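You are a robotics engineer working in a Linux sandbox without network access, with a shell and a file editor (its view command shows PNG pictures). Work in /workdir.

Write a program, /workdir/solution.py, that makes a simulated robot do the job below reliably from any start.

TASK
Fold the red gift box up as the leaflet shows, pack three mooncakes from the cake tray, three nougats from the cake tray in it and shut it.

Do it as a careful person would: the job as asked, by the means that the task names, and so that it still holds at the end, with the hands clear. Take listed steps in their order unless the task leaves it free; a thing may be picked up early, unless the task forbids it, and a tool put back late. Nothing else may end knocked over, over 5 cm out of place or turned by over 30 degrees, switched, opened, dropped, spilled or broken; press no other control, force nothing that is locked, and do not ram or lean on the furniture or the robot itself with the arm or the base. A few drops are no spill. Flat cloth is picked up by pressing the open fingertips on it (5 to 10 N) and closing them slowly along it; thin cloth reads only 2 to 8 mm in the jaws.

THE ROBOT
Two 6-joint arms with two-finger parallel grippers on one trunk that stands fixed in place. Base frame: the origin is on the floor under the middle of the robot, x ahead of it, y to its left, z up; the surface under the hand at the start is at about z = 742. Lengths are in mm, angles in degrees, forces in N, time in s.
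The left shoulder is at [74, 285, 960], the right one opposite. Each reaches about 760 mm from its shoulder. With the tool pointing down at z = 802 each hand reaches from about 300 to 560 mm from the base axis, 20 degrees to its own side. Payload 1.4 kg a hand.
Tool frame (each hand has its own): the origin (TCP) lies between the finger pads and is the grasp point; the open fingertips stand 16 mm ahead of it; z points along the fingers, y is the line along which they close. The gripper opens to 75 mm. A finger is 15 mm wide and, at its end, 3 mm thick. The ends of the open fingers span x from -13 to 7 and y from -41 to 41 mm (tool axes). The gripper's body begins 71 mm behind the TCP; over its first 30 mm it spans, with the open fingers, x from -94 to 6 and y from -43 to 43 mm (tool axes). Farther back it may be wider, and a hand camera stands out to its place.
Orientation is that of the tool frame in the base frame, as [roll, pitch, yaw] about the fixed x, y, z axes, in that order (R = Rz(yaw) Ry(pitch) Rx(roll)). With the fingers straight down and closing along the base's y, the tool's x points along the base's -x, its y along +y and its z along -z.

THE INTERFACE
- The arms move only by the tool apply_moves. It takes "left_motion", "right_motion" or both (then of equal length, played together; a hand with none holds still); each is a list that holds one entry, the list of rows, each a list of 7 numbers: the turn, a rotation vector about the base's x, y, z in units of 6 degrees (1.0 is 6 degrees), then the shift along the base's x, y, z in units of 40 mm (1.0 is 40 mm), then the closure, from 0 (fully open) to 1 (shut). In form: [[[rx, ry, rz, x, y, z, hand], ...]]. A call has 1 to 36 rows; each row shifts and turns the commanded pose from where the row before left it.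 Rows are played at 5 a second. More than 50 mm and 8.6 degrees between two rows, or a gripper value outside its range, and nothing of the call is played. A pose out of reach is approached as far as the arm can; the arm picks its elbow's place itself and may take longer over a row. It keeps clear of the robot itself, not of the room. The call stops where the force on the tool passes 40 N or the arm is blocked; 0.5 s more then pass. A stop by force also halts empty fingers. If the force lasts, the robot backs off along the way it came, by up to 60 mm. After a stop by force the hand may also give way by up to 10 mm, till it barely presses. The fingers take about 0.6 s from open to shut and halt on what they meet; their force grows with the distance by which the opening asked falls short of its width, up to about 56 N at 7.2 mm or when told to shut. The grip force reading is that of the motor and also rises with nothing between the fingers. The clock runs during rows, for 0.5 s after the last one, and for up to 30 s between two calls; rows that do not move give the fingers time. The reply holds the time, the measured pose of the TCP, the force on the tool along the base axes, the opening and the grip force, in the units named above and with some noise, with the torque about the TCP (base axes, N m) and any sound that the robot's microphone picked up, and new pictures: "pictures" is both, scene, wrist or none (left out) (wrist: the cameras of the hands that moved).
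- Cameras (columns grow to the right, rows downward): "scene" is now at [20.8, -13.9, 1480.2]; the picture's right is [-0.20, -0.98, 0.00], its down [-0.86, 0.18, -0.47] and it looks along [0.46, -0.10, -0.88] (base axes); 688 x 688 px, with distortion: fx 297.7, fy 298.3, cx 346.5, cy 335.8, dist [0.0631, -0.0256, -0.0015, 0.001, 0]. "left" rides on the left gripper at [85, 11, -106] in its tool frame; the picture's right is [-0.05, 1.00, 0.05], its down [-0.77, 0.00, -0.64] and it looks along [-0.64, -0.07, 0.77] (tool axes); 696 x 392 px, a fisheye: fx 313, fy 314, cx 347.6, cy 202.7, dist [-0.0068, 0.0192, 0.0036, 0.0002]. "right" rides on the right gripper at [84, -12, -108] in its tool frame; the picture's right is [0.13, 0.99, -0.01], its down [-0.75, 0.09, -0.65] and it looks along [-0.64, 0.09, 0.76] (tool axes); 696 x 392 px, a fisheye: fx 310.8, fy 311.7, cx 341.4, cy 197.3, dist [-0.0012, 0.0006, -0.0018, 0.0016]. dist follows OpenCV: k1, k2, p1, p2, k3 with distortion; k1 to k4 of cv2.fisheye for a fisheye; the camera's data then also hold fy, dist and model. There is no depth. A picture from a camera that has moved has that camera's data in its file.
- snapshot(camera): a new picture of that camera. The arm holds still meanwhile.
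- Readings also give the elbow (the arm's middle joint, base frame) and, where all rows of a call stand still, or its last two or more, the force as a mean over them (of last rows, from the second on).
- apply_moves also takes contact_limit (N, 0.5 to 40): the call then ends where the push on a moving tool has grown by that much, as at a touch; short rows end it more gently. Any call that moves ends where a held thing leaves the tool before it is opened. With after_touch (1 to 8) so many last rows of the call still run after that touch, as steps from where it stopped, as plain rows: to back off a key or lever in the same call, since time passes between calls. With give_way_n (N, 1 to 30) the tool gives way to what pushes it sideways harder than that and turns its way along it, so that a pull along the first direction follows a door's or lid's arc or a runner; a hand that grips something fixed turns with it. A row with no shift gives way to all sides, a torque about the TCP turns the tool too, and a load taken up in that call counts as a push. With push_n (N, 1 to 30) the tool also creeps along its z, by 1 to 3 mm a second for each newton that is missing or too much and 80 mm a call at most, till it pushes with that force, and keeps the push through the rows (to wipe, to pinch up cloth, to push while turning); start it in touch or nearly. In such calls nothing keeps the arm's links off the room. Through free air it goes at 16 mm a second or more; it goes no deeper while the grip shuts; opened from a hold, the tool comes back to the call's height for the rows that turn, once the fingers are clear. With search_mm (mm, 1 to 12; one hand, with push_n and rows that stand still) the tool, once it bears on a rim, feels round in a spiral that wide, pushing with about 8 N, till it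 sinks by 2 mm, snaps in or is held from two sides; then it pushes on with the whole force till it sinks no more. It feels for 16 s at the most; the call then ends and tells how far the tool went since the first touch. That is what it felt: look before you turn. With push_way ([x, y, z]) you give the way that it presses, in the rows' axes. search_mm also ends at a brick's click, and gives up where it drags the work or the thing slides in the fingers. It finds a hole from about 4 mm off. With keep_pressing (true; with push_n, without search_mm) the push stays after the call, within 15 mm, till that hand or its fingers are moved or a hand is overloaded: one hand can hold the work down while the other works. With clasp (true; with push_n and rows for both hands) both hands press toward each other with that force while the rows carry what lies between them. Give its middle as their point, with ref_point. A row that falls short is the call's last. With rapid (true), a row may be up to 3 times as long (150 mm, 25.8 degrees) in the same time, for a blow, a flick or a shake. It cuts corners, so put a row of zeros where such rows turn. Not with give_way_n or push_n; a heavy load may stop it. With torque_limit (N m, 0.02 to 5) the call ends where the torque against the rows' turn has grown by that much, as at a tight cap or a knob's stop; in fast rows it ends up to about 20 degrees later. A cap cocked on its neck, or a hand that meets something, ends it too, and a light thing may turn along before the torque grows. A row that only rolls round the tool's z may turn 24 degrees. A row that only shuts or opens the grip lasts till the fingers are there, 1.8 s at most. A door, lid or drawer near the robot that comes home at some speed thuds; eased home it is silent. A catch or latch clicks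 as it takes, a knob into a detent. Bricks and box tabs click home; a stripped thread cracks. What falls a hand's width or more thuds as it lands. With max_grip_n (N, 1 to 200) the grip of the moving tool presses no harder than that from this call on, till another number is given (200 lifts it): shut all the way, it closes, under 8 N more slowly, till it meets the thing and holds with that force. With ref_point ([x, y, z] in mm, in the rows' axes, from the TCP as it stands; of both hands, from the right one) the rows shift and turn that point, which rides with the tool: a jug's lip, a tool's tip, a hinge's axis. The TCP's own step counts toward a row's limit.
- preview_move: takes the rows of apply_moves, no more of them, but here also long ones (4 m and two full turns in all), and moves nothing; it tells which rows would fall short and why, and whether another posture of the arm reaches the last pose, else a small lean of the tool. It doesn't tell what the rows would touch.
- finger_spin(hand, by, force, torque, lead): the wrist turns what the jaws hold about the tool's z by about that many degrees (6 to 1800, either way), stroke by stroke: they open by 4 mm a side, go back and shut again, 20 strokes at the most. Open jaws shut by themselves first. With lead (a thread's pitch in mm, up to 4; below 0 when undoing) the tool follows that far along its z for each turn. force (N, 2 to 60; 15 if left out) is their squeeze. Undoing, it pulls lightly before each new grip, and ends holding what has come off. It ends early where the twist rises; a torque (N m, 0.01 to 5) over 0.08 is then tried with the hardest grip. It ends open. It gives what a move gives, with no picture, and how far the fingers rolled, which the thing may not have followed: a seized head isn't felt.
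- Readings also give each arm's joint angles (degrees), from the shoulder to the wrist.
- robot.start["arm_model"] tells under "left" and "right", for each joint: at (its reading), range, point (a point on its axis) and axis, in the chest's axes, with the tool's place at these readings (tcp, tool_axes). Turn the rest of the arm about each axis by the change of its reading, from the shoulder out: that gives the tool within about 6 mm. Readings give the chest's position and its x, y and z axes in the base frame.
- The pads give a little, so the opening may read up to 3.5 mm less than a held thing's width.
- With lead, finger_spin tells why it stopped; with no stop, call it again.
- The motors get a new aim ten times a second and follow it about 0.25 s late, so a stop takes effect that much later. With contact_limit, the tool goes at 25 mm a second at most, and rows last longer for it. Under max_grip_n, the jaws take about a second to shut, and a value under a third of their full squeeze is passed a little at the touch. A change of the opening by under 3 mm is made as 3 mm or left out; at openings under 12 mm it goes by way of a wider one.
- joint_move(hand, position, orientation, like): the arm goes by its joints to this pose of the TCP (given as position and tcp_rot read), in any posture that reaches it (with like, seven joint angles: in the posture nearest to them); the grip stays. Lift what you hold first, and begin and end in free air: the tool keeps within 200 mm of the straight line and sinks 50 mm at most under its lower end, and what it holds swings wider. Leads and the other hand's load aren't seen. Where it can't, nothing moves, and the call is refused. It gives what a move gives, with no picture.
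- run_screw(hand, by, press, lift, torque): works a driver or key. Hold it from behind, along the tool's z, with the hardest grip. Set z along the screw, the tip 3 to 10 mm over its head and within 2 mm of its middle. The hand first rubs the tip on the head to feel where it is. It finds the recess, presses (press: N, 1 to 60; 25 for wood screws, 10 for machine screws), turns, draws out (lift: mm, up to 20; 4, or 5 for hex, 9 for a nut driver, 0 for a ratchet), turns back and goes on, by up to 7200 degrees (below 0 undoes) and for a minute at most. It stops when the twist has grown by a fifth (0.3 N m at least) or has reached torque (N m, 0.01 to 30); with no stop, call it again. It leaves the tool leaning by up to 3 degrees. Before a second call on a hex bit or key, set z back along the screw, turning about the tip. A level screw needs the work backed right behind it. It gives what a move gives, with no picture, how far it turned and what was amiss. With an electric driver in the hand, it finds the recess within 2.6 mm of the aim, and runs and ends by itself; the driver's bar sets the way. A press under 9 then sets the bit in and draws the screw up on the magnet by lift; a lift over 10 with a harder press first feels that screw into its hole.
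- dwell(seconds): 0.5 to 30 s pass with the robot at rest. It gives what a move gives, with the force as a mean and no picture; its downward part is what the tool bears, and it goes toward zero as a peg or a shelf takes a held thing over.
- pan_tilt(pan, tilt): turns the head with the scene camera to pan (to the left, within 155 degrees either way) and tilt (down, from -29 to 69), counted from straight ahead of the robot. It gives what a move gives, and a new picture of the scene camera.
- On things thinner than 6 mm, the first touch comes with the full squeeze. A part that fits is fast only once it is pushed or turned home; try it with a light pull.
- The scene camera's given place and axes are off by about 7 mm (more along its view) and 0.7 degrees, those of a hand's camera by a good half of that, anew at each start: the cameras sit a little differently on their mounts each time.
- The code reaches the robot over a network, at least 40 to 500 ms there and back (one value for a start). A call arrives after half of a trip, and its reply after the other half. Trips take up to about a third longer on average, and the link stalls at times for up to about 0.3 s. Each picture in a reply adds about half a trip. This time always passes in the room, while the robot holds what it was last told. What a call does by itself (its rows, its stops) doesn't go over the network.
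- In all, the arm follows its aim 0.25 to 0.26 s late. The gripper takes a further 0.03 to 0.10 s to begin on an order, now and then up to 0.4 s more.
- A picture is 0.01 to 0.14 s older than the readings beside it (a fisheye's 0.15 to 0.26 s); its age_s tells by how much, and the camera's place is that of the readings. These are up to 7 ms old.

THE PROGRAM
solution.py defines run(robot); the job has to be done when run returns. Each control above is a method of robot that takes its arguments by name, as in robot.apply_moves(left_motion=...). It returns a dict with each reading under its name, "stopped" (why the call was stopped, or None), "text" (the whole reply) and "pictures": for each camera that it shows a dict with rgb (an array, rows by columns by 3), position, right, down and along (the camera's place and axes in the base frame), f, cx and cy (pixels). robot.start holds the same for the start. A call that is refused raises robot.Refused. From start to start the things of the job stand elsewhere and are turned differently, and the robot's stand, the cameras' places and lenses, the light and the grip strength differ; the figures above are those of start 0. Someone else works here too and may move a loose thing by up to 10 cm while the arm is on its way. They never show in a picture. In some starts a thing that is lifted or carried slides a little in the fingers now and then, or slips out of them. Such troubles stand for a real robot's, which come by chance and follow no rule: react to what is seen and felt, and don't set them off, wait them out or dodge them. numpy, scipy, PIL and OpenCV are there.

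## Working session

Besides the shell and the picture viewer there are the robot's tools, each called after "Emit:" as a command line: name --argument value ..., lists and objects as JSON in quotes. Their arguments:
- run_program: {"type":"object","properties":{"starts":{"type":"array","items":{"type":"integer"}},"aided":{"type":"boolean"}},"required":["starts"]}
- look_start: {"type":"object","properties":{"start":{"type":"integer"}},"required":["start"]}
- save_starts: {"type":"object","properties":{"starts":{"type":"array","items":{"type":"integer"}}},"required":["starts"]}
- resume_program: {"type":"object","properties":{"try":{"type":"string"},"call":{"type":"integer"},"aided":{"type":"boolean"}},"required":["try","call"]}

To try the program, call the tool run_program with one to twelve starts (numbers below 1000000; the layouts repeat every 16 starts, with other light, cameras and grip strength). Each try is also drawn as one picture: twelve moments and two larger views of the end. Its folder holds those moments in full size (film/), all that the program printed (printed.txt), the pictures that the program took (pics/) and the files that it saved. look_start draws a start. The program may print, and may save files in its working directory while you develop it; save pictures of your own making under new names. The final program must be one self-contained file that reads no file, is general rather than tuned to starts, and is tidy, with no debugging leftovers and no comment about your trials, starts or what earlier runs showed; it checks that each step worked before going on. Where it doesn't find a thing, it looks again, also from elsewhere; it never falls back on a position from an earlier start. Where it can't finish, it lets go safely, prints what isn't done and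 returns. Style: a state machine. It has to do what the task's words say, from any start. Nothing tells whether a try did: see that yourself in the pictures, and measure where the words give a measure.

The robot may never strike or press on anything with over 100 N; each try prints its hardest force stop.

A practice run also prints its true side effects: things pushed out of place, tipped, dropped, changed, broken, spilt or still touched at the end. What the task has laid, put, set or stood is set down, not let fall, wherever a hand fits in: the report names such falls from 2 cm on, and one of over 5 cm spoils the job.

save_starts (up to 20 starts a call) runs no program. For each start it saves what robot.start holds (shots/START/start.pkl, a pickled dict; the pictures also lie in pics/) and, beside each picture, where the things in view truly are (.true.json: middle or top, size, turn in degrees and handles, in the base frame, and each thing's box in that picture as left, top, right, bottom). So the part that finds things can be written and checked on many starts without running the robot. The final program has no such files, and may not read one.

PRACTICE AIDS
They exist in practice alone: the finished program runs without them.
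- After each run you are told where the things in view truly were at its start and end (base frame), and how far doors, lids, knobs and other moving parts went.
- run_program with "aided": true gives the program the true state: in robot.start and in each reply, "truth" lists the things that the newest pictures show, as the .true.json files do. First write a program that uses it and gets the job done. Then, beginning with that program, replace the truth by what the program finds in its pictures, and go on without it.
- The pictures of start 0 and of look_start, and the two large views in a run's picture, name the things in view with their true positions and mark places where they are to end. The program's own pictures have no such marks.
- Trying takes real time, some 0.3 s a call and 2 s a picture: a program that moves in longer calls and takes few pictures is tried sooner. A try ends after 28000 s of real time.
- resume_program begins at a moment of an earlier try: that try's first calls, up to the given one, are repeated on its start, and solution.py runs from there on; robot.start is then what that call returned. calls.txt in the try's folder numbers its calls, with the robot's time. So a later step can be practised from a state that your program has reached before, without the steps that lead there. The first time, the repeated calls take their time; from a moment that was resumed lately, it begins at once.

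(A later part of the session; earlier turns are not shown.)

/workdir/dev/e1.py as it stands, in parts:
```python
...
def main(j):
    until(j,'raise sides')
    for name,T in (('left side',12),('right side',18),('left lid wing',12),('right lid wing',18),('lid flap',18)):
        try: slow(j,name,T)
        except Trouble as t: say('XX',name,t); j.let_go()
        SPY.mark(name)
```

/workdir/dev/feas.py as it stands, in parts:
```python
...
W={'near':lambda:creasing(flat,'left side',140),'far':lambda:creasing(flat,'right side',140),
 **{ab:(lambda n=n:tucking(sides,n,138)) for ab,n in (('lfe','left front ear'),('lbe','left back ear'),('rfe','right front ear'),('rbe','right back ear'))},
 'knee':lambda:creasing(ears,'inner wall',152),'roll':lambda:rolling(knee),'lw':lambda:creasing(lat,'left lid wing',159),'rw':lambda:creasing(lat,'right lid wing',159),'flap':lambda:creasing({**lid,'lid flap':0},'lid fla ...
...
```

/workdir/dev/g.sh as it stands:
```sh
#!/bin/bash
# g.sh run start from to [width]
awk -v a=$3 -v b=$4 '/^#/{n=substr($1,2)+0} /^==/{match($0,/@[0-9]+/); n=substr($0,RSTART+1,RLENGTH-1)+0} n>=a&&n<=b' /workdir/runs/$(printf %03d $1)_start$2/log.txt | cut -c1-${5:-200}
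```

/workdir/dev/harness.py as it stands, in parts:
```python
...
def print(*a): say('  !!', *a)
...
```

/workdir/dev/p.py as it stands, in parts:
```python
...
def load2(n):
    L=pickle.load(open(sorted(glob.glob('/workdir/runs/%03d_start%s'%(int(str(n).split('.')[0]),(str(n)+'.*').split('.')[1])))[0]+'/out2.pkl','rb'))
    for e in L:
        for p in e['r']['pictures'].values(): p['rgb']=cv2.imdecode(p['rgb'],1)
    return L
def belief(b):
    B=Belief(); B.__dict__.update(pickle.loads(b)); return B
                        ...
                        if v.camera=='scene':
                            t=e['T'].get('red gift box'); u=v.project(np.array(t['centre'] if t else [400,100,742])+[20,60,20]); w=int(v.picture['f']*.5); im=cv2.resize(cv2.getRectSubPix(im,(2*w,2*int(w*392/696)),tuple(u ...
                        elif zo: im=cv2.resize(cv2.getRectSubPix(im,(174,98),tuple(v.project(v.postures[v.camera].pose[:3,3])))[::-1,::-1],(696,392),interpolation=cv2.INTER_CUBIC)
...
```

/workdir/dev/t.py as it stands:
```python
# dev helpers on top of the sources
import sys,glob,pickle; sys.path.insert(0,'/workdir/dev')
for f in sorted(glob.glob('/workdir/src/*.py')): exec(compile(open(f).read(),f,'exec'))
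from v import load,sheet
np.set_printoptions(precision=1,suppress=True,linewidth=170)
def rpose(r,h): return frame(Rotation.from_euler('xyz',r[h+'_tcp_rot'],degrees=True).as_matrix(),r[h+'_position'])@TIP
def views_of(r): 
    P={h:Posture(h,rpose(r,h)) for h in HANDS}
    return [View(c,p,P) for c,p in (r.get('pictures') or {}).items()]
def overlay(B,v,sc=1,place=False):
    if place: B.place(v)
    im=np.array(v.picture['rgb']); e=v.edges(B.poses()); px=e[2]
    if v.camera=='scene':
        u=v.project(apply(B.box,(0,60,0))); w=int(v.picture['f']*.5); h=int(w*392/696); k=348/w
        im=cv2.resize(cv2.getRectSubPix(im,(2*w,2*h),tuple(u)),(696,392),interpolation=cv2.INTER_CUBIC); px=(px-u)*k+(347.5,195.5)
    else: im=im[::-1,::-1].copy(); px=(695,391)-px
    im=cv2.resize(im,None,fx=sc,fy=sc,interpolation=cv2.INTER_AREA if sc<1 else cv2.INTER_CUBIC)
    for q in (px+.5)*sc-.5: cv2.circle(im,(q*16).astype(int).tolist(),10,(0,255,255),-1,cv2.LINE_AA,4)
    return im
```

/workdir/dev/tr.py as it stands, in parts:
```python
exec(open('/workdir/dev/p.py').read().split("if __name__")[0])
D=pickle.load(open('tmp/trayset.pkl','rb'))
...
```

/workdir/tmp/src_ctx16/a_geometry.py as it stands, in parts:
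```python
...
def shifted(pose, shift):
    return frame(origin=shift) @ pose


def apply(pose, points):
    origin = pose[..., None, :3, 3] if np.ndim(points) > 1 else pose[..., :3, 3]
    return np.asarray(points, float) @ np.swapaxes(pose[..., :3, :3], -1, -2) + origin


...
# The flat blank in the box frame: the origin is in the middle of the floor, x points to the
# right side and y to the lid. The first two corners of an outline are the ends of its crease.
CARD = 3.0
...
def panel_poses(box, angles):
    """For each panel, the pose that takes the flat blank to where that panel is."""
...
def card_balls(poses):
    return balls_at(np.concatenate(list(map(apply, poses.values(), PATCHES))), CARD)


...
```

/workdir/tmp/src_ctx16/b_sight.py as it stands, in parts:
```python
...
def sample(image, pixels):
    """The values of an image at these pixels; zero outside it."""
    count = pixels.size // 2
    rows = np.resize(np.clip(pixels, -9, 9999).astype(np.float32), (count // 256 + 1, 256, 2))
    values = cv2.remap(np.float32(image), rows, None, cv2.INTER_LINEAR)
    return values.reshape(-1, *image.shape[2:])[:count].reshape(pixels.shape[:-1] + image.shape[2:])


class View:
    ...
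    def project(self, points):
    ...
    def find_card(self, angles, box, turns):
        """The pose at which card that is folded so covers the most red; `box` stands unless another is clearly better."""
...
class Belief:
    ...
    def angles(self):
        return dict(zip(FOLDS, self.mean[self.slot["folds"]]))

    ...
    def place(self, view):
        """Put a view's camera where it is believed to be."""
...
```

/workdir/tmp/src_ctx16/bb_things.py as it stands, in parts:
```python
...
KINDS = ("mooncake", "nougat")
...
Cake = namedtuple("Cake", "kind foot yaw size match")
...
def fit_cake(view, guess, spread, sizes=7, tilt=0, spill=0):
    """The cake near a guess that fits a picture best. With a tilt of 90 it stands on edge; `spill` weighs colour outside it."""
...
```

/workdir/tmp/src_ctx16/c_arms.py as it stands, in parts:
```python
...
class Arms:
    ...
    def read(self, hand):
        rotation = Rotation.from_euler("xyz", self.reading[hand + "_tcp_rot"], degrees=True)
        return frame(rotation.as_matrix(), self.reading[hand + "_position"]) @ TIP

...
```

```bash
cd /workdir && cat > tmp/q.py <<'EOF'
import sys; sys.argv=sys.argv[:1]
exec(open('/workdir/dev/p.py').read())
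L=load2('104.127')
for e in L:
    if 220<=e['n']<=300:
        T={t['name'].replace('red gift box ',''):t for t in e['r'].get('truth') or []}
        s=''
        if 'fits' in e:
            B=belief(e['fits'][-1][1]); s='est ls %.0f rs %.0f lfe %.0f lbe %.0f'%tuple(B.angles[k] for k in('left side','right side','left front ear','left back ear'))
        k=[round(T[n]['now']) if n in T else None for n in ('left side','left front ear','left back ear')]
        if s or k!=globals().get('k0'): print(e['n'],e['name'],k,[round(x) for x in T['left front ear']['centre']] if 'left front ear' in T else '',s)
        k0=k
EOF
python tmp/q.py; bash dev/g.sh 104 127 227 250 200 | grep -v -E '^#[0-9]+ [lr]\[[^]]*\] F\([^)]*\) w[0-9]+$'; python dev/p.py 104.127 248-253 285-287 -o -s 0.7
```

```text
220 apply_moves [72, 134, 83] [322, 75, 766] 
222 apply_moves [72, 78, 83] [310, 51, 768] 
223 apply_moves [91, 78, 83] [318, 44, 760] 
224 apply_moves [80, 78, 83] [314, 47, 765] 
229 snapshot [80, 78, 83] [314, 47, 765] est ls 80 rs 80 lfe 81 lbe 81
230 apply_moves [80, None, 83]  
232 snapshot [80, None, 83]  est ls 80 rs 80 lfe 81 lbe 81
240 apply_moves [None, None, 83]  
241 apply_moves [80, None, 83]  
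247 apply_moves [80, 78, 83] [314, 47, 765] 
250 snapshot [80, 78, 83] [314, 47, 765] est ls 81 rs 80 lfe 81 lbe 81
251 apply_moves [None, 78, 83] [314, 47, 765] 
253 snapshot [None, 78, 83] [314, 47, 765] est ls 81 rs 80 lfe 80 lbe 81
254 apply_moves [80, 78, 83] [314, 47, 765] 
259 apply_moves [None, 78, 83] [314, 47, 765] 
267 apply_moves [80, 78, 83] [315, 49, 765] 
268 apply_moves [None, 78, 83] [315, 49, 765] 
278 apply_moves [80, 78, 83] [320, 54, 765] 
280 apply_moves [None, 118, 83] [329, 73, 766] 
281 dwell [None, 120, 83] [325, 77, 768] 
282 apply_moves [67, 78, 83] [314, 60, 770] 
287 snapshot [67, 78, 83] [314, 60, 770] est ls 74 rs 74 lfe 79 lbe 79
290 snapshot [67, 78, 83] [314, 60, 770] est ls 69 rs 73 lfe 80 lbe 80
299 apply_moves [67, 96, 83] [320, 66, 770] 
300 apply_moves [67, 109, 83] [323, 72, 769] 
== tuck ears @229 t=556 cpu=49
#230 l[1.0 60.4 70.8] F(-0 0 1) w0 r[104.1 -159.4 70.6] F(0 -0 1) w0
   gl 0.98
   ways r0 l(0,62)14
#238 l[-5.9 62.2 -2.5] F(-1 0 16) w0 r[104.6 -156.4 25.2] F(-4 -3 1) w0
#239 l[-6.8 60.8 -2.6] F(4 -2 16) w0 r[74.1 -135.6 29.5] F(-2 -2 3) w0 rfe=30
#240 l[-6.0 61.3 -2.4] F(-0 0 15) w0 r[60.4 -88.7 32.4] F(-6 -5 2) w0 rfe=90 rs=77
#241 l[-6.5 60.9 -2.9] F(0 -0 19) w0 r[71.7 -58.0 31.9] F(-7 -7 2) w0 rfe=154
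#242 rfe=155
#243 l[-6.3 62.5 -2.5] F(2 -1 17) w0 r[137.4 -63.6 37.1] F(1 -0 1) w0 rfe=92 rs=76
#244 l[-4.9 61.9 -2.5] F(-2 1 17) w0 r[102.6 -65.3 35.6] F(6 2 -0) w0 rs=92
#245 l[-6.1 62.5 -2.6] F(2 -1 18) w0 r[123.9 -62.0 66.8] F(-2 -2 -2) w0 rs=81
#247 l[-97.7 -23.3 156.9] F(3 -1 0) w75 r[111.0 -265.7 157.7] F(2 2 1) w75
   sv 0.99 (420,60,-41)e(-11,-4,4,0) rfe=93
== tuck ears @250 t=603 cpu=54
```

```bash
cd /workdir && cat src/b_sight.py
```

```text
# ---------------------------------------------------------------- seeing

TABLE_HEIGHT = 742.0
Marks = namedtuple("Marks", "panel points outward face backed cut")


def table_grid(height, step):
    x, y = np.meshgrid(np.arange(100, 950, step), np.arange(-700, 900, step), indexing="ij")
    return np.stack([x, y, np.full(x.shape, height)], -1)


def disc(radius):
    return cv2.getStructuringElement(cv2.MORPH_ELLIPSE, (2 * radius + 1,) * 2)


def sample(image, pixels):
    """The values of an image at these pixels; zero outside it."""
    count = pixels.size // 2
    rows = np.resize(np.clip(pixels, -9, 9999).astype(np.float32), (count // 256 + 1, 256, 2))
    values = cv2.remap(np.float32(image), rows, None, cv2.INTER_LINEAR)
    return values.reshape(-1, *image.shape[2:])[:count].reshape(pixels.shape[:-1] + image.shape[2:])


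class View:
    """One picture, with the postures in which the arms were read."""

    def __init__(self, camera, picture, postures):
        self.camera, self.picture, self.postures = camera, picture, postures
        axes = Rotation.from_matrix(np.column_stack([picture[key] for key in ("right", "down", "along")]))
        self.pose = self.given = frame(axes.as_matrix(), picture["position"])
        rgb = cv2.GaussianBlur(np.asarray(picture["rgb"], np.float32), (0, 0), 0.7)
        table = sample(rgb, self.project(table_grid(TABLE_HEIGHT, 10)[20:60, 25:130]))
        white = np.median(np.r_[table[table.min(2) > np.maximum(0.68 * table.max(2), 90)], [(128, 128, 128)] * 20], 0)
        self.rgb = rgb * np.float32(white.mean() / white)
        red, green, blue = np.moveaxis(self.rgb, -1, 0)
        self.redness = (red - green) / (red + green + 30)
        self.colours = {  # mooncakes are wrapped in yellow and nougats in green
            "mooncake": (np.minimum(red, green) - blue - np.maximum(0.7 * red - green, 0)) / (np.maximum(red, green) + 20),
            "nougat": (1.5 * green - red - 0.5 * blue) / (green + 20) * (green > 1.12 * red),
        }
        dark = ((self.rgb.max(2) < 100) & (red - green < 22)).astype(np.uint8)
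        hidden = cv2.dilate(cv2.erode(dark, disc(2 if camera == "scene" else 4)), disc(4 if camera == "scene" else 8))
        if camera == "scene":
            for posture in postures.values():
                for point in np.concatenate([np.linspace(*posture.points[i:i + 2], 12) for i in (1, 2)]):
                    radius = 55 * picture["f"] / ((point - self.pose[:3, 3]) @ self.pose[:3, 2])
                    centre = np.clip(self.project(point + 25 * Z), -999, 1999)
                    cv2.circle(hidden, centre.astype(int).tolist(), int(abs(radius)), 1, -1)
            deck = [(x, y, DECK_TOP) for x in (0, DECK_FRONT + 25) for y in (-450, 0, 450)]
            cv2.fillConvexPoly(hidden, cv2.convexHull(self.project(np.array(deck)).astype(np.int32)), 1)
        self.clear = 1 - hidden.astype(np.float32)
        cakes = cv2.erode(np.uint8(np.maximum(*self.colours.values()) > 0.3), disc(1))
        self.bare = self.clear * (1 - cv2.dilate(cakes, disc(3 if camera == "scene" else 12)))
        self.card = np.clip((self.redness - 0.16) * 15, -1, 1) * self.bare

    def project(self, points):
        x, y, z = np.moveaxis((points - self.pose[:3, 3]) @ self.pose[:3, :3], -1, 0)
        lens = self.picture
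        k = lens["dist"]
        if lens["model"] == "fisheye":
            radius = np.hypot(x, y) + 1e-9
            angle = np.minimum(np.arctan2(radius, z), 1.6)
            scale = angle * np.polyval([*k[::-1], 1], angle ** 2) / radius
            u, v = x * scale, y * scale
        else:
            x, y = x / z, y / z
            square = np.minimum(x * x + y * y, 3)
            scale = np.polyval([k[4], k[1], k[0], 1], square)
            u = x * scale + 2 * k[2] * x * y + k[3] * (square + 2 * x * x)
            v = y * scale + 2 * k[3] * x * y + k[2] * (square + 2 * y * y)
        return np.stack([lens["cx"] + lens["f"] * u, lens["cy"] + lens["fy"] * v], -1)

    def hide(self, points):
        """Disregard the thing on which these points lie."""
        for image in (self.clear, *self.colours.values()):
            cv2.fillConvexPoly(image, cv2.convexHull(self.project(points).round().astype(np.int32)), 0)

    def scale(self, points):
        return self.picture["f"] / length(points - self.pose[:3, 3])

    def fingertip(self, tip, root):
        """The pixel of the dark fingertip that is expected at `tip`."""
        tip, root = self.project(np.array([tip, root]))
        grid = tip + np.stack(np.meshgrid(*[np.arange(-80, 80, 0.4)] * 2), -1)
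        dark = (sample(self.rgb, grid).max(2) < 95).astype(np.uint8)
        labels = cv2.connectedComponents(cv2.morphologyEx(dark, cv2.MORPH_OPEN, disc(3)))[1]
        pixels = grid[labels == np.bincount(labels[(length(grid - root) < 15) & (labels > 0)], minlength=1).argmax()]
        ahead = pixels @ unit(tip - root)
        return pixels[ahead > ahead.max() - 1.5].mean(0) + 0.7 * unit(tip - root)

    def find_card(self, angles, box, turns):
        """The pose at which card that is folded so covers the most red; `box` stands unless another is clearly better."""
        points = card_balls(panel_poses(np.eye(4), angles))[:, :3]
        points = points + 0.03 * (points.mean(0) - points)
        grid = table_grid(box[2, 3], 5)
        middle = grid.reshape(-1, 3)[cv2.GaussianBlur(sample(self.card, self.project(grid)), (0, 0), 20).argmax()]

        def pose(trials):
            return frame(turn(Z, trials[..., 3]), trials[..., :3]) @ frame(origin=points.mean(0) * (-1, -1, 0))

        def score(poses):
            return sample(self.card, self.project(apply(poses, points))).mean(-1)

        matches = [(box, score(box) + 0.12)]
        for yaw in bearing(box[:, 0]) + turns:
            best, match = climb(lambda trials: score(pose(trials)), np.r_[middle, yaw], (80, 80, 0, 50), 160, 7)
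            matches.append((pose(best), match))
        return max(matches, key=lambda match: match[1])[0]

    def cover(self, poses, names):
        """The pixels that these panels cover."""
        mask = np.zeros(self.redness.shape, np.uint8)
        for name in names:
            outline = self.project(apply(poses[name], MARK_PLACE[MARK_PANEL == list(PANELS).index(name)]))
            cv2.fillPoly(mask, [outline.round().astype(np.int32)], 1)
        return mask

    def marks(self, poses, chosen=slice(None)):
        """Those marks that no panel hides; they are backed if card shows beyond them, and cut if a raised cut edge shows."""
        stack = np.array(list(poses.values()))
        panel, eye = MARK_PANEL[chosen], self.pose[:3, 3]
        rotation = stack[panel, :3, :3]
        points = np.einsum("nij,nj->ni", rotation, MARK_PLACE[chosen]) + stack[panel, :3, 3]
        outward = np.einsum("nij,nj->ni", rotation, MARK_NORMAL[chosen])
        covered, backed = np.zeros((2, len(points)), bool)
        for index, (pose, (starts, _, normals)) in enumerate(zip(stack, BORDERS)):
            origin = (eye - pose[:3, 3]) @ pose[:3, :3]
            rays = np.array([points - eye, points + 4 * outward - eye]) @ pose[:3, :3]
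            share = -origin[2] / (rays[..., 2] + 1e-9)
            outside = ((origin + share[..., None] * rays) @ normals.T - (starts * normals).sum(1)).max(2)
            met = (share > 0) & (panel != index)
            covered |= met[0] & (outside[0] < 3) & (share[0] < 1)
            backed |= met[1] & (outside[1] < 1)
        cut = MARK_CUT[chosen] & (points[:, 2] > stack[0, 2, 3] + 8)
        cut &= dot(outward, unit(eye - points)) * CARD * self.scale(points) > 0.7
        return Marks(*(column[~covered] for column in (panel, points, outward, rotation[:, :, 2], backed, cut)))

    def edges(self, poses):
        """Those marks at which red should end in this picture: panel, point, pixel and direction."""
        panel, points, outward, face, backed, cut = self.marks(poses)
        facing = dot(face, unit(self.pose[:3, 3] - points))
        points = points + scaled(np.sign(facing) * CARD / 2, face)
        pixels, along, beyond = self.project(np.array([points, points + np.cross(face, outward), points + outward]))
        across = unit(along - pixels)[:, ::-1] * (1, -1)
        across = scaled(np.sign(dot(across, beyond - pixels)), across)
        keep = (~backed | cut) & (abs(facing) > 0.12) & (sample(self.bare, pixels) > 0.99)
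        return panel[keep], points[keep], pixels[keep], across[keep]

    def stripes(self, poses, chosen):
        """The votes of those marks at which a cut edge should show its corrugation."""
        _, points, outward, face, _, cut = self.marks(poses, chosen)
        aside = unit(np.cross(np.cross(face, outward), self.pose[:3, 3] - points))
        along, across = np.meshgrid(np.linspace(-7, 7, 8), (-2.5, 0, 2.5), indexing="ij")
        pixels = self.project((points + scaled(along[..., None], np.cross(face, outward)) + scaled(across[..., None], aside))[:, :, cut])
        changes = np.diff(sample(self.redness, pixels), axis=0)
        ripple = (abs(changes).sum(0) - abs(changes.sum(0))).max(0)
        return np.minimum(ripple / 0.04 - 1, 1) @ sample(self.bare, pixels).min((0, 1))

    def steps(self, pixels, across, offsets):
        """How sharply red ends at each offset from each pixel."""
        line = pixels[:, None] + offsets[..., None] * across[:, None]
        before, after = line - 1.2 * across[:, None], line + 1.2 * across[:, None]
        inside = sample(self.redness, before)
        return (inside - sample(self.redness, after)) * (inside > 0.12) * (sample(self.bare, after) > 0.99)


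class Belief:
    """A Kalman filter over the box's pose and creases and over the errors of arms and cameras."""

    SPREAD = {
        "box": [30, 30, 10, 5],
        "folds": [0.2] * len(FOLDS),
        "scene": [5, 5, 9, 0.7, 0.7, 0.7],
        **{hand: [1.0, 1.0, 1.0, 2.5, 2.5, 2.5] for hand in HANDS},
        **{hand + " sag": [0.01, 0.1, 0.1, 0.7, 0.7, 0.01] for hand in HANDS},
        **{hand + " camera": [0.4, 0.4, 0.4, 0.4, 0.4, 0.4] for hand in HANDS},
    }
    PLAY = np.array([0.15, 0.1, 0.1, 0.4, 0.4, 0.4])

    def __init__(self):
        ends = np.cumsum([len(spread) for spread in self.SPREAD.values()])
        self.slot = {key: np.arange(end - len(self.SPREAD[key]), end) for key, end in zip(self.SPREAD, ends)}
        self.mean = np.zeros(ends[-1])
        self.mean[2] = TABLE_HEIGHT
        self.covariance = np.diag(np.concatenate(list(self.SPREAD.values())) ** 2.0)
        self.mount, self.play = {}, dict.fromkeys(("scene", *HANDS), 0)

    @property
    def box(self):
        *origin, yaw = self.mean[self.slot["box"]]
        return frame(turn(Z, yaw), origin)

    @property
    def angles(self):
        return dict(zip(FOLDS, self.mean[self.slot["folds"]]))

    def poses(self, angles=()):
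        return panel_poses(self.box, {**self.angles, **dict(angles)})

    def expect_box(self, pose, spread):
        slot = self.slot["box"][[0, 1, 3]]
        self.mean[slot] = *pose[:2, 3], bearing(pose[:, 0])
        self.covariance[slot, slot] += (spread * np.array([1, 1, 0.4])) ** 2

    def expect_fold(self, name, angle, spread=6):
        index = self.slot["folds"][FOLDS.index(name)]
        self.mean[index] = angle
        self.covariance[index, :] = self.covariance[:, index] = 0
        self.covariance[index, index] = spread ** 2

    def loosen(self, spread):
        """Allow for the box having shifted and its bent creases having crept."""
        slot = self.slot["folds"]
        self.covariance[slot, slot] += (spread * np.where(self.mean[slot] > 15, 0.4, 0.1)) ** 2
        self.expect_box(self.box, spread)

    def arm_error(self, hand, posture):
        """The motion from where a hand is read to where it is."""
        sag = self.mean[self.slot[hand + " sag"]] * posture.weight()
        return posture.displacement(self.mean[self.slot[hand]] + sag + self.play[hand])

    def find_mount(self, view):
        """Find how a hand camera sits from its open fingertips; tell whether they were seen."""
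        hand = view.postures[view.camera].pose
        tips, roots = np.array([[(2, y, -1.8) for y in (-38.7, 38.7)], [(-3, y, -30) for y in (-41, 41)]])
        seen = [view.fingertip(*apply(hand, pair)) for pair in zip(tips, roots)]
        fit = least_squares(lambda shift: (view.project(apply(hand, tips - shift)) - seen).ravel(), np.zeros(3))
        if length(fit.x) < 20 and abs(fit.fun).max() < 1.5:
            self.mount[view.camera] = fit.x
        return view.camera in self.mount

    def place(self, view):
        """Put a view's camera where it is believed to be."""
        if view.camera == "scene":
            error, anchor = self.mean[self.slot["scene"]], view.given
            view.anchor = view.pose = anchor @ frame(turn(error[3:], 1), error[:3])
        else:
            error, posture = self.mean[self.slot[view.camera + " camera"]], view.postures[view.camera]
            view.anchor = self.arm_error(view.camera, posture) @ posture.pose
            mount = frame(turn(error[3:], 1), error[:3] + self.mount[view.camera])
            view.pose = view.anchor @ mount @ np.linalg.inv(posture.pose) @ view.given
        return view

    def locate(self, view, turns=(0,)):
        """Find the box again in a picture of the scene, if it has gone elsewhere."""
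        box = self.box
        pose = self.place(view).find_card(self.angles, box, turns)
        if pose is not box:
            self.expect_box(pose, 15)

    def explain(self, views, spread, choices=()):
        """Fit the box and each choice of its states to pictures, from ever other guesses; tell whether they agree."""
        mean, covariance = self.mean, self.covariance
        for guess in ({}, *(state for states in choices[:1] for state in states[::len(states) // 6])):
            self.mean, self.covariance = mean.copy(), covariance.copy()
            for name, angle in guess.items():
                self.expect_fold(name, angle)
            self.locate(views[0])
            self.loosen(spread)
            doubt = self.covariance
            for states in choices:
                self.update(views)
                self.covariance = doubt
                self.find_folds(views, states)
            if self.update(views) > 0.7:
                return True
        self.mean, self.covariance = mean, covariance
        return False

    def find_folds(self, views, states):
        """Set creases to that of the states at which the box's outline and edges fit the pictures best."""
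        moving = [name for name in PANELS if any(carried_by(fold, name) for fold in states[0])]
        marks = np.isin(MARK_PANEL, [list(PANELS).index(name) for name in moving])
        trials = [self.poses(state) for state in states]
        scores = np.array([-3.0 * sum(abs(state[name] - self.angles[name]) for name in state) for state in states])
        for view in map(self.place, views):
            votes = view.card * (1 - cv2.dilate(view.cover(trials[0], set(PANELS) - set(moving)), disc(2)))
            votes /= view.scale(apply(trials[0][moving[0]], PANELS[moving[0]].hinge)) ** 2
            for number, poses in enumerate(trials):
                scores[number] += (votes * view.cover(poses, moving)).sum() + 40 * view.stripes(poses, marks)
        for name, angle in states[scores.argmax()].items():
            self.expect_fold(name, angle, 3)

    def sensitivity(self, view, poses, edges):
        """How far each edge moves in a picture with each number of the state, and with the joints' play."""
        panel, points, pixels, across = edges
        shift = ((view.project(points + 0.1 * np.eye(3)[:, None]) - pixels) * across).sum(2).T * 10

        def turning(centres, axes):
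            return np.radians(np.cross(points, shift) @ axes.T + shift @ np.cross(centres, axes).T)

        rows, play = np.zeros((len(points), len(self.mean))), np.zeros((len(points), 6))
        rows[:, self.slot["box"]] = np.c_[shift, turning(self.box[:3, 3], Z[None])]
        hinges = np.array([apply(poses[name], PANELS[name].hinge) for name in FOLDS])
        axes = np.array([poses[name][:3, :3] @ np.cross(PANELS[name].outward, Z) for name in FOLDS])
        rows[:, self.slot["folds"]] = turning(hinges, axes) * CARRIES[panel]
        camera = -np.c_[shift @ view.anchor[:3, :3], turning(view.anchor[:3, 3], view.anchor[:3, :3].T)]
        if view.camera == "scene":
            rows[:, self.slot["scene"]] = camera
        else:
            posture = view.postures[view.camera]
            play = -turning(posture.points, posture.axes)
            rows[:, self.slot[view.camera]] = play
            rows[:, self.slot[view.camera + " sag"]] = play * posture.weight()
            rows[:, self.slot[view.camera + " camera"]] = camera
        return rows, play

    def update(self, views):
        """Fit the model's edges to pictures, searching ever more narrowly; tell what share of them was found."""
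        size = len(self.mean)
        prior = np.r_[self.mean, np.zeros(6 * len(views))]
        spread = np.diag(np.r_[np.zeros(size), np.tile(self.PLAY ** 2, len(views))])
        spread[:size, :size] = self.covariance
        state, stiffness = prior.copy(), np.linalg.inv(spread)
        for width in (2.5, 1.8, 1.2, 0.8, 0.5, 0.3, 0.15, 0, 0):
            poses = self.poses()
            information, pull, matches = stiffness.copy(), stiffness @ (prior - state), [False]
            for number, view in enumerate(views):
                own = slice(size + 6 * number, size + 6 * number + 6)
                self.play[view.camera] = state[own]
                edges = self.place(view).edges(poses)
                _, points, pixels, across = edges
                if len(points) < 10:
                    continue
                scale = view.scale(points)
                rows = np.zeros((len(pixels), len(state)))
                rows[:, :size], rows[:, own] = self.sensitivity(view, poses, edges)
                reach = np.clip(width * np.sqrt(((rows @ spread) * rows).sum(1)), 2 + scale, 60)
                shares = np.linspace(-1, 1, 81)
                steps = view.steps(pixels, across, reach[:, None] * shares)
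                best = (steps / (1 + shares ** 2)).argmax(1)
                found = (steps.max(1) > 0.05) & (abs(shares[best]) < 1)
                miss = reach * shares[best]
                weight = found / (1 + (3 * shares[best]) ** 2) / (4 + 4 * scale ** 2 + reach ** 2 / 4)
                information += (rows.T * weight) @ rows
                pull += rows.T @ (weight * miss)
                matches += list(found)
            state += np.linalg.solve(information, pull)
            self.mean = state[:size].copy()
        self.covariance = np.linalg.inv(information)[:size, :size]
        return np.mean(matches)
```

View /workdir/tmp/a.png

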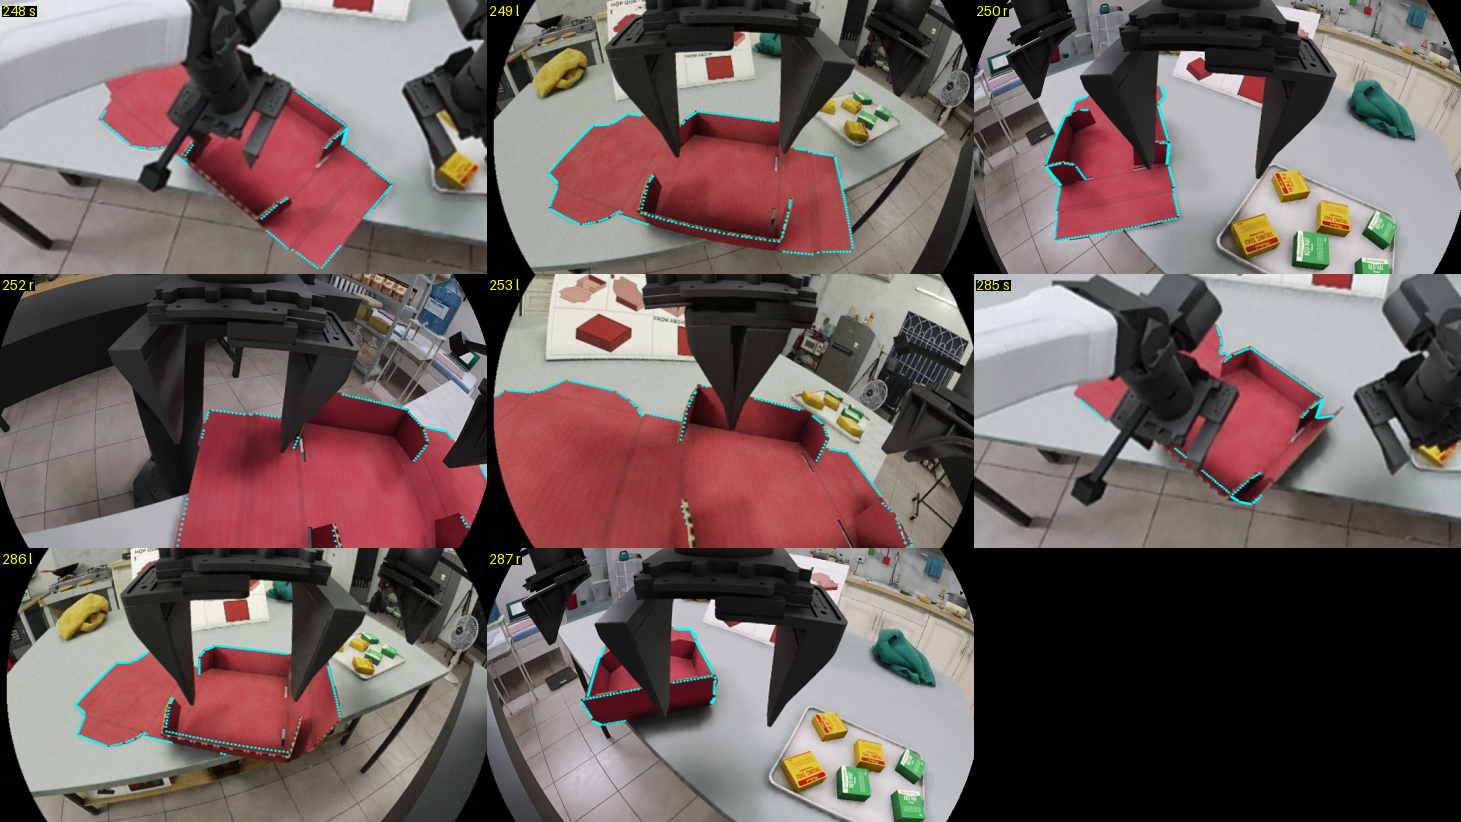

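```bash
cd /workdir && cat > dev/sd2.py <<'EOF'
# sd2.py runs: do the sides drop while the front is raised?
import re,sys,glob
rows=[]
for run in sys.argv[1:]:
  for d in sorted(glob.glob('/workdir/runs/%03d_start*'%int(run))):
    A={};before=None;peak=None;fw=0
    for l in open(d+'/log.txt'):
        if l.startswith('#'):
            for k,v in re.findall(r' (\w+)=(-?\d+)(?= |$)',l): A[k]=int(v)
            if before:
                for h,x,y,z,F,w in re.findall(r' ([lr])\[(\S+) (\S+) (\S+)\] F\(([^)]*)\) w(\d+)',l):
                    if 23<int(w)<28 and float(z)>50 and not peak: peak=(float(y),float(z),F)
                fw=max(fw,A.get('fw',0))
        elif l.startswith('== tuck ears'): before=dict(A);peak=None
        elif l.startswith('== raise front') and A.get('fw',0)>40:
            rows.append((min(A['ls']-before['ls'],A['rs']-before['rs']),d.split('/')[-1],(before['ls'],A['ls']),(before['rs'],A['rs']),(before['lfe'],before['rfe']),fw,peak,A['wt'],A.get('iw')));break
rows.sort()
for r in rows[:14]+rows[14::10]: print(*r[1:])
print(len(rows))
EOF
python dev/sd2.py 96 97 98 99 100 101 102 103 104; python dev/p.py 104.111 700-721 -s 0.7
```

```text
104_start127 (80, 67) (81, 81) (78, 92) 99 (-37.9, 77.0, '-7 -5 11') 13 1
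102_start91 (81, 75) (80, 77) (74, 81) 95 (-32.4, 76.1, '-5 -3 1') 22 2
103_start81 (77, 74) (80, 75) (82, 77) 94 (-33.0, 77.3, '-0 -1 6') 18 6
104_start113 (80, 77) (80, 75) (82, 74) 95 (-33.7, 76.7, '-2 -2 6') 22 2
096_start3 (79, 80) (81, 77) (84, 74) 91 (-25.2, 77.9, '-7 -4 4') 26 7
102_start81 (74, 72) (80, 76) (79, 81) 96 (-31.8, 76.5, '-0 -0 1') 18 2
100_start48 (78, 75) (80, 80) (77, 91) 94 (-32.4, 74.0, '-4 -4 2') 22 1
100_start55 (81, 78) (80, 80) (79, 87) 92 (-31.3, 75.6, '2 1 -0') 17 18
100_start60 (81, 78) (80, 80) (78, 87) 93 (-30.4, 76.0, '-4 -4 6') 22 9
100_start66 (80, 77) (80, 80) (79, 85) 94 (-32.9, 75.8, '-1 -2 7') 24 2
101_start57 (81, 78) (81, 81) (80, 81) 93 (-32.0, 78.8, '2 -1 6') 23 2
101_start58 (80, 77) (80, 80) (79, 86) 94 (-31.5, 77.6, '-0 -3 6') 22 2
101_start59 (81, 78) (81, 81) (79, 81) 93 (-30.5, 76.0, '3 2 -0') 24 6
102_start83 (81, 78) (81, 79) (81, 81) 93 (-33.8, 77.0, '-6 -5 5') 22 6
102_start88 (80, 78) (81, 78) (82, 82) 93 (-30.5, 74.8, '-7 -4 0') 21 6
104_start95 (81, 78) (81, 80) (79, 88) 93 (-33.1, 77.0, '-6 -4 5') 22 2
100_start62 (81, 79) (80, 79) (78, 80) 92 (-32.9, 80.1, '-1 2 7') 19 14
103_start99 (82, 80) (80, 80) (83, 83) 92 (-32.0, 77.8, '-6 -5 6') 20 12
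101_start50 (62, 64) (80, 79) (80, 83) 87 (-29.3, 80.7, '1 1 7') 27 7
097_start32 (70, 71) (78, 78) (75, 88) 96 (-30.5, 78.1, '-1 -2 6') 20 2
103_start95 (69, 70) (80, 80) (80, 92) 97 (-30.6, 73.7, '-6 -4 1') 19 1
78
```

View /workdir/tmp/a.png

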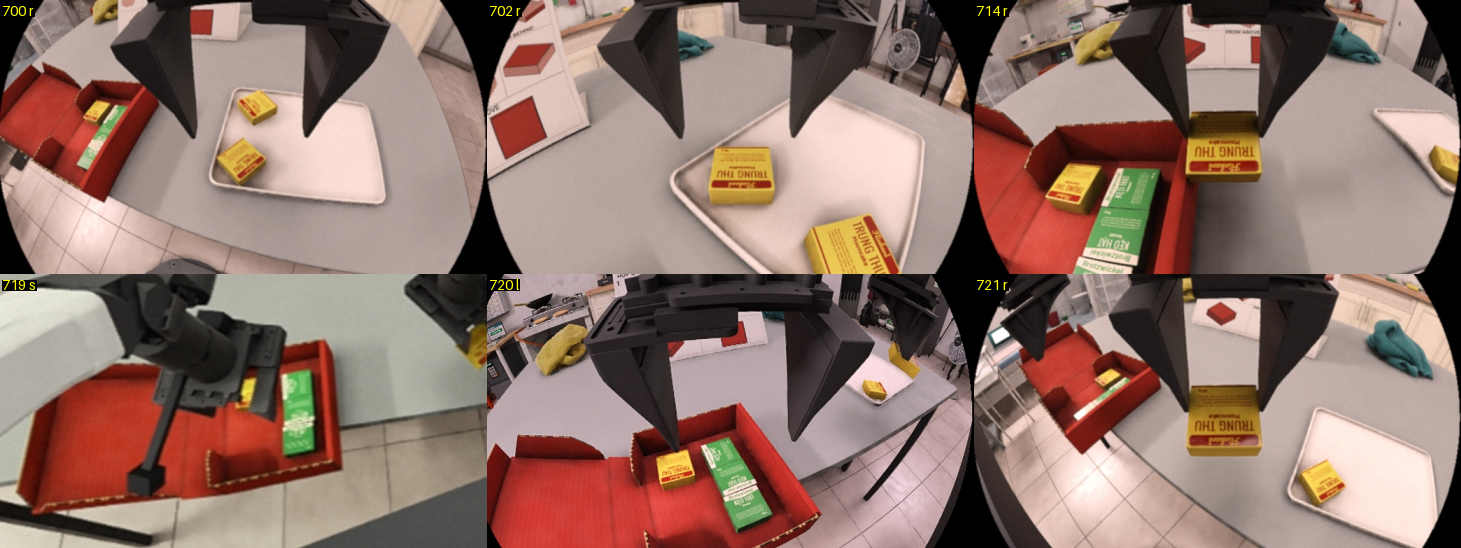

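```bash
cd /workdir && cat src/bb_things.py | sed -n '1,200p' | grep -n "" | sed -n '1,135p' | cut -d: -f2- | awk '/^def fit_tray|^def find_table|^def find_clutter/{skip=1} /^def (fit_cake|find_cakes|cake_|make_wr)|^[A-Z]/{skip=0} !skip' ; cat dev/cakeset.py | head -40
```

```text
# ---------------------------------------------------------------- cakes, tray and table

KINDS = ("mooncake", "nougat")
CAKE_SIZE, CAKE_SHAPE = 47.0, np.array([1, 1, 0.43])
TRAY_SIZE, TRAY_FLOOR, TRAY_RIM = np.array([190.0, 268, 0]), 4.0, 12.0
Cake = namedtuple("Cake", "kind foot yaw size match")
Tray = namedtuple("Tray", "pose size match")
Table = namedtuple("Table", "normals offsets")


def make_wrapper():
    """Points on a cake of size one, with their normals and areas; the band on its top counts against its colour."""
    def scatter(count):
        return [((index + 0.5) / count - 0.5, (index * 0.618034 + 0.5 / count) % 1 - 0.5) for index in range(count)]

    patches = [((x, y, 1), Z, (-0.3 if 0.24 < x < 0.47 and abs(y) < 0.45 else 1) / 144) for x, y in scatter(144)]
    for normal in (X, Y, -X, -Y):
        patches += [(normal / 2 + x * np.cross(normal, Z) + (y + 0.5) * Z, normal, CAKE_SHAPE[2] / 55) for x, y in scatter(55)]
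    return [np.array(column, float) for column in zip(*patches)]


WRAPPER_PLACE, WRAPPER_NORMAL, WRAPPER_AREA = make_wrapper()
EDGE_FACES = np.repeat([pair for pair in combinations((X, Y, Z, -X, -Y, -Z), 2) if not dot(*pair)], 6, 0)
EDGE_PLACE = (EDGE_FACES.sum(1) + Z) / 2 + scaled(np.tile(np.linspace(-0.4, 0.4, 6), 12), np.cross(*EDGE_FACES.swapaxes(0, 1)))
RIM_NORMAL = np.repeat([X, Y, -X, -Y], 17, 0)
RIM_PLACE = RIM_NORMAL / 2 + scaled(np.tile(np.linspace(-0.42, 0.42, 17), 4), np.cross(Z, RIM_NORMAL))


def fit_cake(view, guess, spread, sizes=7, tilt=0, spill=0):
    """The cake near a guess that fits a picture best. With a tilt of 90 it stands on edge; `spill` weighs colour outside it."""
    colour, sight = view.colours[guess.kind], unit(view.pose[:3, 3] - guess.foot)
    around = guess.foot + WRAPPER_PLACE * (guess.size * CAKE_SHAPE + (spread, spread, 0))
    full = max(np.percentile(sample(colour, view.project(around)), 93), 0.25)
    votes = np.clip(6 * colour / full - 2.7, -1, 1) * np.maximum(view.clear, colour > full / 2)
    halo = EDGE_PLACE * CAKE_SHAPE + (2 + 2 / view.scale(guess.foot)) / guess.size * EDGE_FACES.sum(1)
    places, halo, normals, faces = (part @ turn(X, tilt) for part in (WRAPPER_PLACE * CAKE_SHAPE, halo, WRAPPER_NORMAL, EDGE_FACES))
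    foot = (0, (places[:, 1].min() + places[:, 1].max()) / 2, places[:, 2].min())

    def score(trials):
        turns, sizes = turn(Z, -trials[:, 3]), trials[:, 4]
        on, beside = (sample(votes, view.project(trials[:, None, :3] + sizes[:, None, None] * (part - foot) @ turns))
                      for part in (places, halo))
        shown = np.maximum(normals @ turns @ sight, 0) * WRAPPER_AREA
        outline = (faces[:, 0] @ turns @ sight) * (faces[:, 1] @ turns @ sight) < 0
        return dot(on, shown) * (sizes / guess.size) ** 2 - spill * dot(np.maximum(beside, 0), outline) / outline.sum(1)

    best, match = climb(score, np.r_[guess.foot, 0, guess.size], (spread, spread, 0, 200, sizes))
    return Cake(guess.kind, best[:3], *best[3:], match)


def find_cakes(view, floor):
    """The cakes that a picture shows, best first: patches of their colour that are as large as a cake and no larger."""
    grid, cakes = table_grid(floor, 4), []
    for kind in KINDS:
        patch = np.float32(sample(view.colours[kind], view.project(grid + 17 * Z)) > 0.17)
        fill = cv2.blur(patch, (9, 9)) * (cv2.dilate(cv2.blur(patch, (31, 31)), disc(35)) < 0.8) * (grid[..., 0] < 750)
        while fill.max() > 0.45:
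            place = grid.reshape(-1, 3)[fill.argmax()]
            cake = fit_cake(view, Cake(kind, place, 0, CAKE_SIZE, 0), 12, spill=1.2)
            cakes += [cake] * int(cake.match > 0.3 and all(length(cake.foot - known.foot) > 36 for known in cakes))
            fill[length(grid - cake.foot) < 40] = 0
    return sorted(cakes, key=lambda cake: -cake.match)


def cake_balls(cakes):
    corners = np.array(list(product((-0.36, 0, 0.36), (-0.36, 0, 0.36), (0.25,))))
    return balls_at(np.reshape([cake.foot + cake.size * corners @ turn(Z, -cake.yaw) for cake in cakes], (-1, 3)), 8)


exec(open('/workdir/dev/t.py').read())
import re
out=[]
for d in sorted(glob.glob('runs/09[6-8]_start*')+glob.glob('runs/1*_start*')):
    try: L=pickle.load(open(d+'/out2.pkl','rb'))
    except Exception: continue
    marks=[(int(m[2]),m[1]) for m in re.finditer(r'^== (.*?) @(\d+)',open(d+'/log.txt').read(),re.M)]; last=None
    for k,e in enumerate(L):
        st=next(((n,s) for n,s in marks if n>=e['n']),(0,''))
        if st[1]!='take cake' or e['name']!='snapshot' or not e['r'].get('truth'): continue
        cakes=[x for x in e['r']['truth'] if x['name'] in KINDS]
        out.append(dict(tag='%s.%s#%d'%(d[5:8],d.split('start')[1],e['n']),close=last==st,r={kk:v for kk,v in e['r'].items() if kk.endswith(('position','tcp_rot','pictures'))},B=e['B'],tray=e['T'].get('cake tray'),cakes=cakes)); last=st
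pickle.dump(out,open('tmp/cakeset.pkl','wb')); print(len(out),sum(o['close'] for o in out))
print(sorted({(x['name'][0],*x['size']) for o in out for x in o['cakes']}))
print(max(len({tuple(x['size']) for x in o['cakes'] if x['name']==k}) for o in out for k in KINDS))
```

```bash
cd /workdir && cat > dev/hd.py <<'EOF'
# hd.py runs: fits of the held cake
import re,sys,glob
rows=[]
for run in sys.argv[1:]:
  for d in sorted(glob.glob('/workdir/runs/%03d_start*'%int(run))):
    H=[]
    for l in open(d+'/log.txt'):
        if l.startswith('=='):
            c=[x for x in H if x.startswith('   cake')]
            if l.startswith('== place cake') and c:
                m=re.match(r'   cake (\w) \((\S+),(\S+),\S+\) (\d+) (\S+)',c[0]); rows.append((float(m[5]),round((float(m[2])**2+float(m[3])**2)**.5),d.split('/')[-1],l.split()[3],c[0].strip(),'|',c[-1].strip()[7:]))
            H=[]
        else: H.append(l)
rows.sort()
for r in rows[:10]+rows[10::70]: print(*r[1:])
print(len(rows)); rows.sort(key=lambda r:-r[1])
for r in rows[:8]: print(*r[1:])
EOF
python dev/hd.py 101 102 103 104
```

```text
9 101_start57 @649 cake n (9,-3,0) 55 -0.04 e(-55,-14,2) | (9,-3,0) 55 -0.04 e(-55,-14,2)
3 102_start90 @587 cake n (-1,-3,0) 45 0.34 e(7,-6,-18) | (-0,-0,0) 45 0.55 e(8,-2,-0)
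2 104_start116 @578 cake n (2,1,0) 50 0.35 e(4,-5,4) | (-4,-2,0) 50 0.66 e(1,-6,-2)
4 101_start77 @579 cake n (3,2,0) 46 0.35 e(-1,11,3) | (-1,3,0) 45 0.46 e(-1,13,9)
3 102_start87 @600 cake n (3,-1,0) 52 0.39 e(8,-19,-5) | (-1,1,0) 52 0.71 e(6,-18,-3)
2 102_start84 @480 cake n (2,-1,0) 49 0.40 e(4,-6,-3) | (-4,0,0) 49 0.72 e(2,-6,-2)
1 101_start52 @822 cake n (0,-1,0) 50 0.41 e(2,-6,-5) | (1,-0,0) 49 0.49 e(4,-4,2)
4 101_start61 @622 cake n (4,-1,0) 45 0.41 e(1,7,-5) | (-2,-0,0) 45 0.34 e(-2,9,1)
4 104_start111 @628 cake n (4,-1,0) 46 0.41 e(-7,-2,1) | (-2,-0,0) 46 0.46 e(-10,-2,2)
1 101_start52 @717 cake n (-1,-1,0) 49 0.42 e(4,-6,-2) | (-3,2,0) 50 0.74 e(2,-3,1)
3 104_start110 @511 cake n (3,0,0) 51 0.42 e(8,-4,-9) | (-1,3,0) 52 0.71 e(6,-1,-3)
1 104_start125 @562 cake n (-1,-1,0) 45 0.59 e(-4,8,-8) | (5,-0,0) 44 0.63 e(2,10,-0)
3 102_start80 @608 cake m (3,0,0) 45 0.68 e(4,-13,-1) | (-2,2,0) 45 0.74 e(2,-14,-1)
4 103_start81 @699 cake m (4,0,0) 51 0.75 e(-11,2,-2) | (0,-2,0) 51 0.42 e(-12,2,-3)
275
13 101_start66 @554 cake m (11,6,0) 51 0.69 e(-1,7,8) | (0,3,0) 50 0.56 e(-0,5,8)
9 101_start57 @649 cake n (9,-3,0) 55 -0.04 e(-55,-14,2) | (9,-3,0) 55 -0.04 e(-55,-14,2)
9 102_start82 @548 cake n (8,5,0) 45 0.56 e(-2,4,22) | (-6,3,0) 45 0.72 e(-8,1,1)
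9 101_start77 @519 cake m (8,5,0) 53 0.65 e(3,15,7) | (-2,3,0) 52 0.75 e(1,15,5)
9 101_start63 @594 cake m (9,-3,0) 50 0.72 e(-1,-3,-9) | (5,2,0) 50 0.57 e(3,-2,0)
8 103_start59 @574 cake n (7,4,0) 52 0.51 e(4,4,16) | (-6,-0,0) 51 0.73 e(-2,-0,-4)
8 104_start113 @520 cake m (8,-2,0) 51 0.65 e(-4,2,-7) | (-2,1,0) 51 0.77 e(-8,5,3)
7 101_start50 @672 cake n (7,-0,0) 46 0.56 e(-4,0,-3) | (-4,-0,0) 46 0.76 e(-8,-0,1)
```

```bash
cd /workdir && cat > tmp/q.py <<'EOF'
import sys; sys.argv=sys.argv[:1]
exec(open('/workdir/dev/p.py').read())
L=load2('104.111')
for e in L:
    if e['n'] in (714,721,731,791,623,624,643,644) and 'right' in e['r']['pictures']:
        B=belief(e['B']); v=views_of(e['r'])[0]; B.place(v); tip=v.anchor[:3,3]; w=e['r']['right_gripper_width']
        for kind in KINDS:
          for sp in (12,24):
            for dz in (5,15,25):
                c=fit_cake(v,Cake(kind,tip-dz*Z,0,w+1,0),sp,0.5)
                if c.match>0.1: print(e['n'],kind[0],sp,dz,(c.foot-tip).round(),round(c.match,2),end=' | ')
        print()
    if e['n'] in (719,729) :
        B=belief(e['B']); v=views_of(e['r'])[0]; b=B.box; p=B.place(v).find_card(B.angles,b,np.array([0])); print(e['n'],p is b,p[:3,3])
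        pts=card_balls(panel_poses(np.eye(4),B.angles))[:,:3]; pts=pts+0.03*(pts.mean(0)-pts)
        print([round(sample(v.card,v.project(apply(q,pts))).mean(),2) for q in (b,shifted(b,(-31,156,0)))])
EOF
python tmp/q.py
```

```text
624 m 12 5 [ 7. 12. -5.] 0.1 | 624 m 12 25 [ 12.  11. -25.] 0.12 | 624 m 24 5 [-10.  23.  -5.] 0.19 | 624 m 24 15 [ -1.  24. -15.] 0.24 | 624 m 24 25 [  9.  24. -25.] 0.28 | 624 n 12 5 [ 4. -1. -5.] 0.41 | 624 n 12 15 [  3.  -2. -15.] 0.44 | 624 n 12 25 [  6.  -2. -25.] 0.57 | 624 n 24 5 [ 4. -1. -5.] 0.41 | 624 n 24 15 [  3.  -2. -15.] 0.44 | 624 n 24 25 [  6.  -2. -25.] 0.57 | 
644 m 12 5 [ 6. 12. -5.] 0.2 | 644 m 12 15 [ 12.  11. -15.] 0.11 | 644 m 24 5 [23. 24. -5.] 0.14 | 644 m 24 15 [ 24.  23. -15.] 0.19 | 644 m 24 25 [ 24.  24. -25.] 0.1 | 644 n 12 5 [-3. -1. -5.] 0.58 | 644 n 12 15 [  6.  -3. -15.] 0.72 | 644 n 12 25 [ 12.  -3. -25.] 0.79 | 644 n 24 5 [-3. -2. -5.] 0.59 | 644 n 24 15 [  6.  -3. -15.] 0.73 | 644 n 24 25 [ 16.  -5. -25.] 0.83 | 
714 m 12 5 [-0. -0. -5.] 0.47 | 714 m 12 15 [ 12.  -0. -15.] 0.69 | 714 m 12 25 [ 12.  -6. -25.] 0.66 | 714 m 24 5 [-1. -2. -5.] 0.49 | 714 m 24 15 [ 13.  -0. -15.] 0.72 | 714 m 24 25 [ 24.  -4. -25.] 0.81 | 
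719 False [410.9 317.  736.2]
[np.float32(-0.36), np.float32(0.69)]
721 m 12 5 [-5. -1. -5.] 0.51 | 721 m 12 15 [ 10.   5. -15.] 0.65 | 721 m 12 25 [ 11.   8. -25.] 0.7 | 721 m 24 5 [-5. -1. -5.] 0.51 | 721 m 24 15 [  8.   5. -15.] 0.65 | 721 m 24 25 [ 18.   8. -25.] 0.8 | 
729 False [411.5 318.4 736.2]
[np.float32(-0.35), np.float32(0.71)]
731 m 12 5 [-6. -1. -5.] 0.5 | 731 m 12 15 [  8.   4. -15.] 0.65 | 731 m 12 25 [ 11.   8. -25.] 0.7 | 731 m 24 5 [-5. -2. -5.] 0.51 | 731 m 24 15 [  8.   5. -15.] 0.65 | 731 m 24 25 [ 18.   7. -25.] 0.8 | 
791 m 12 5 [-2.  1. -5.] 0.47 | 791 m 12 15 [ 10.   5. -15.] 0.68 | 791 m 12 25 [ 12.  11. -25.] 0.7 | 791 m 24 5 [-1.  1. -5.] 0.48 | 791 m 24 15 [  9.   5. -15.] 0.69 | 791 m 24 25 [ 18.   7. -25.] 0.84 | 
```

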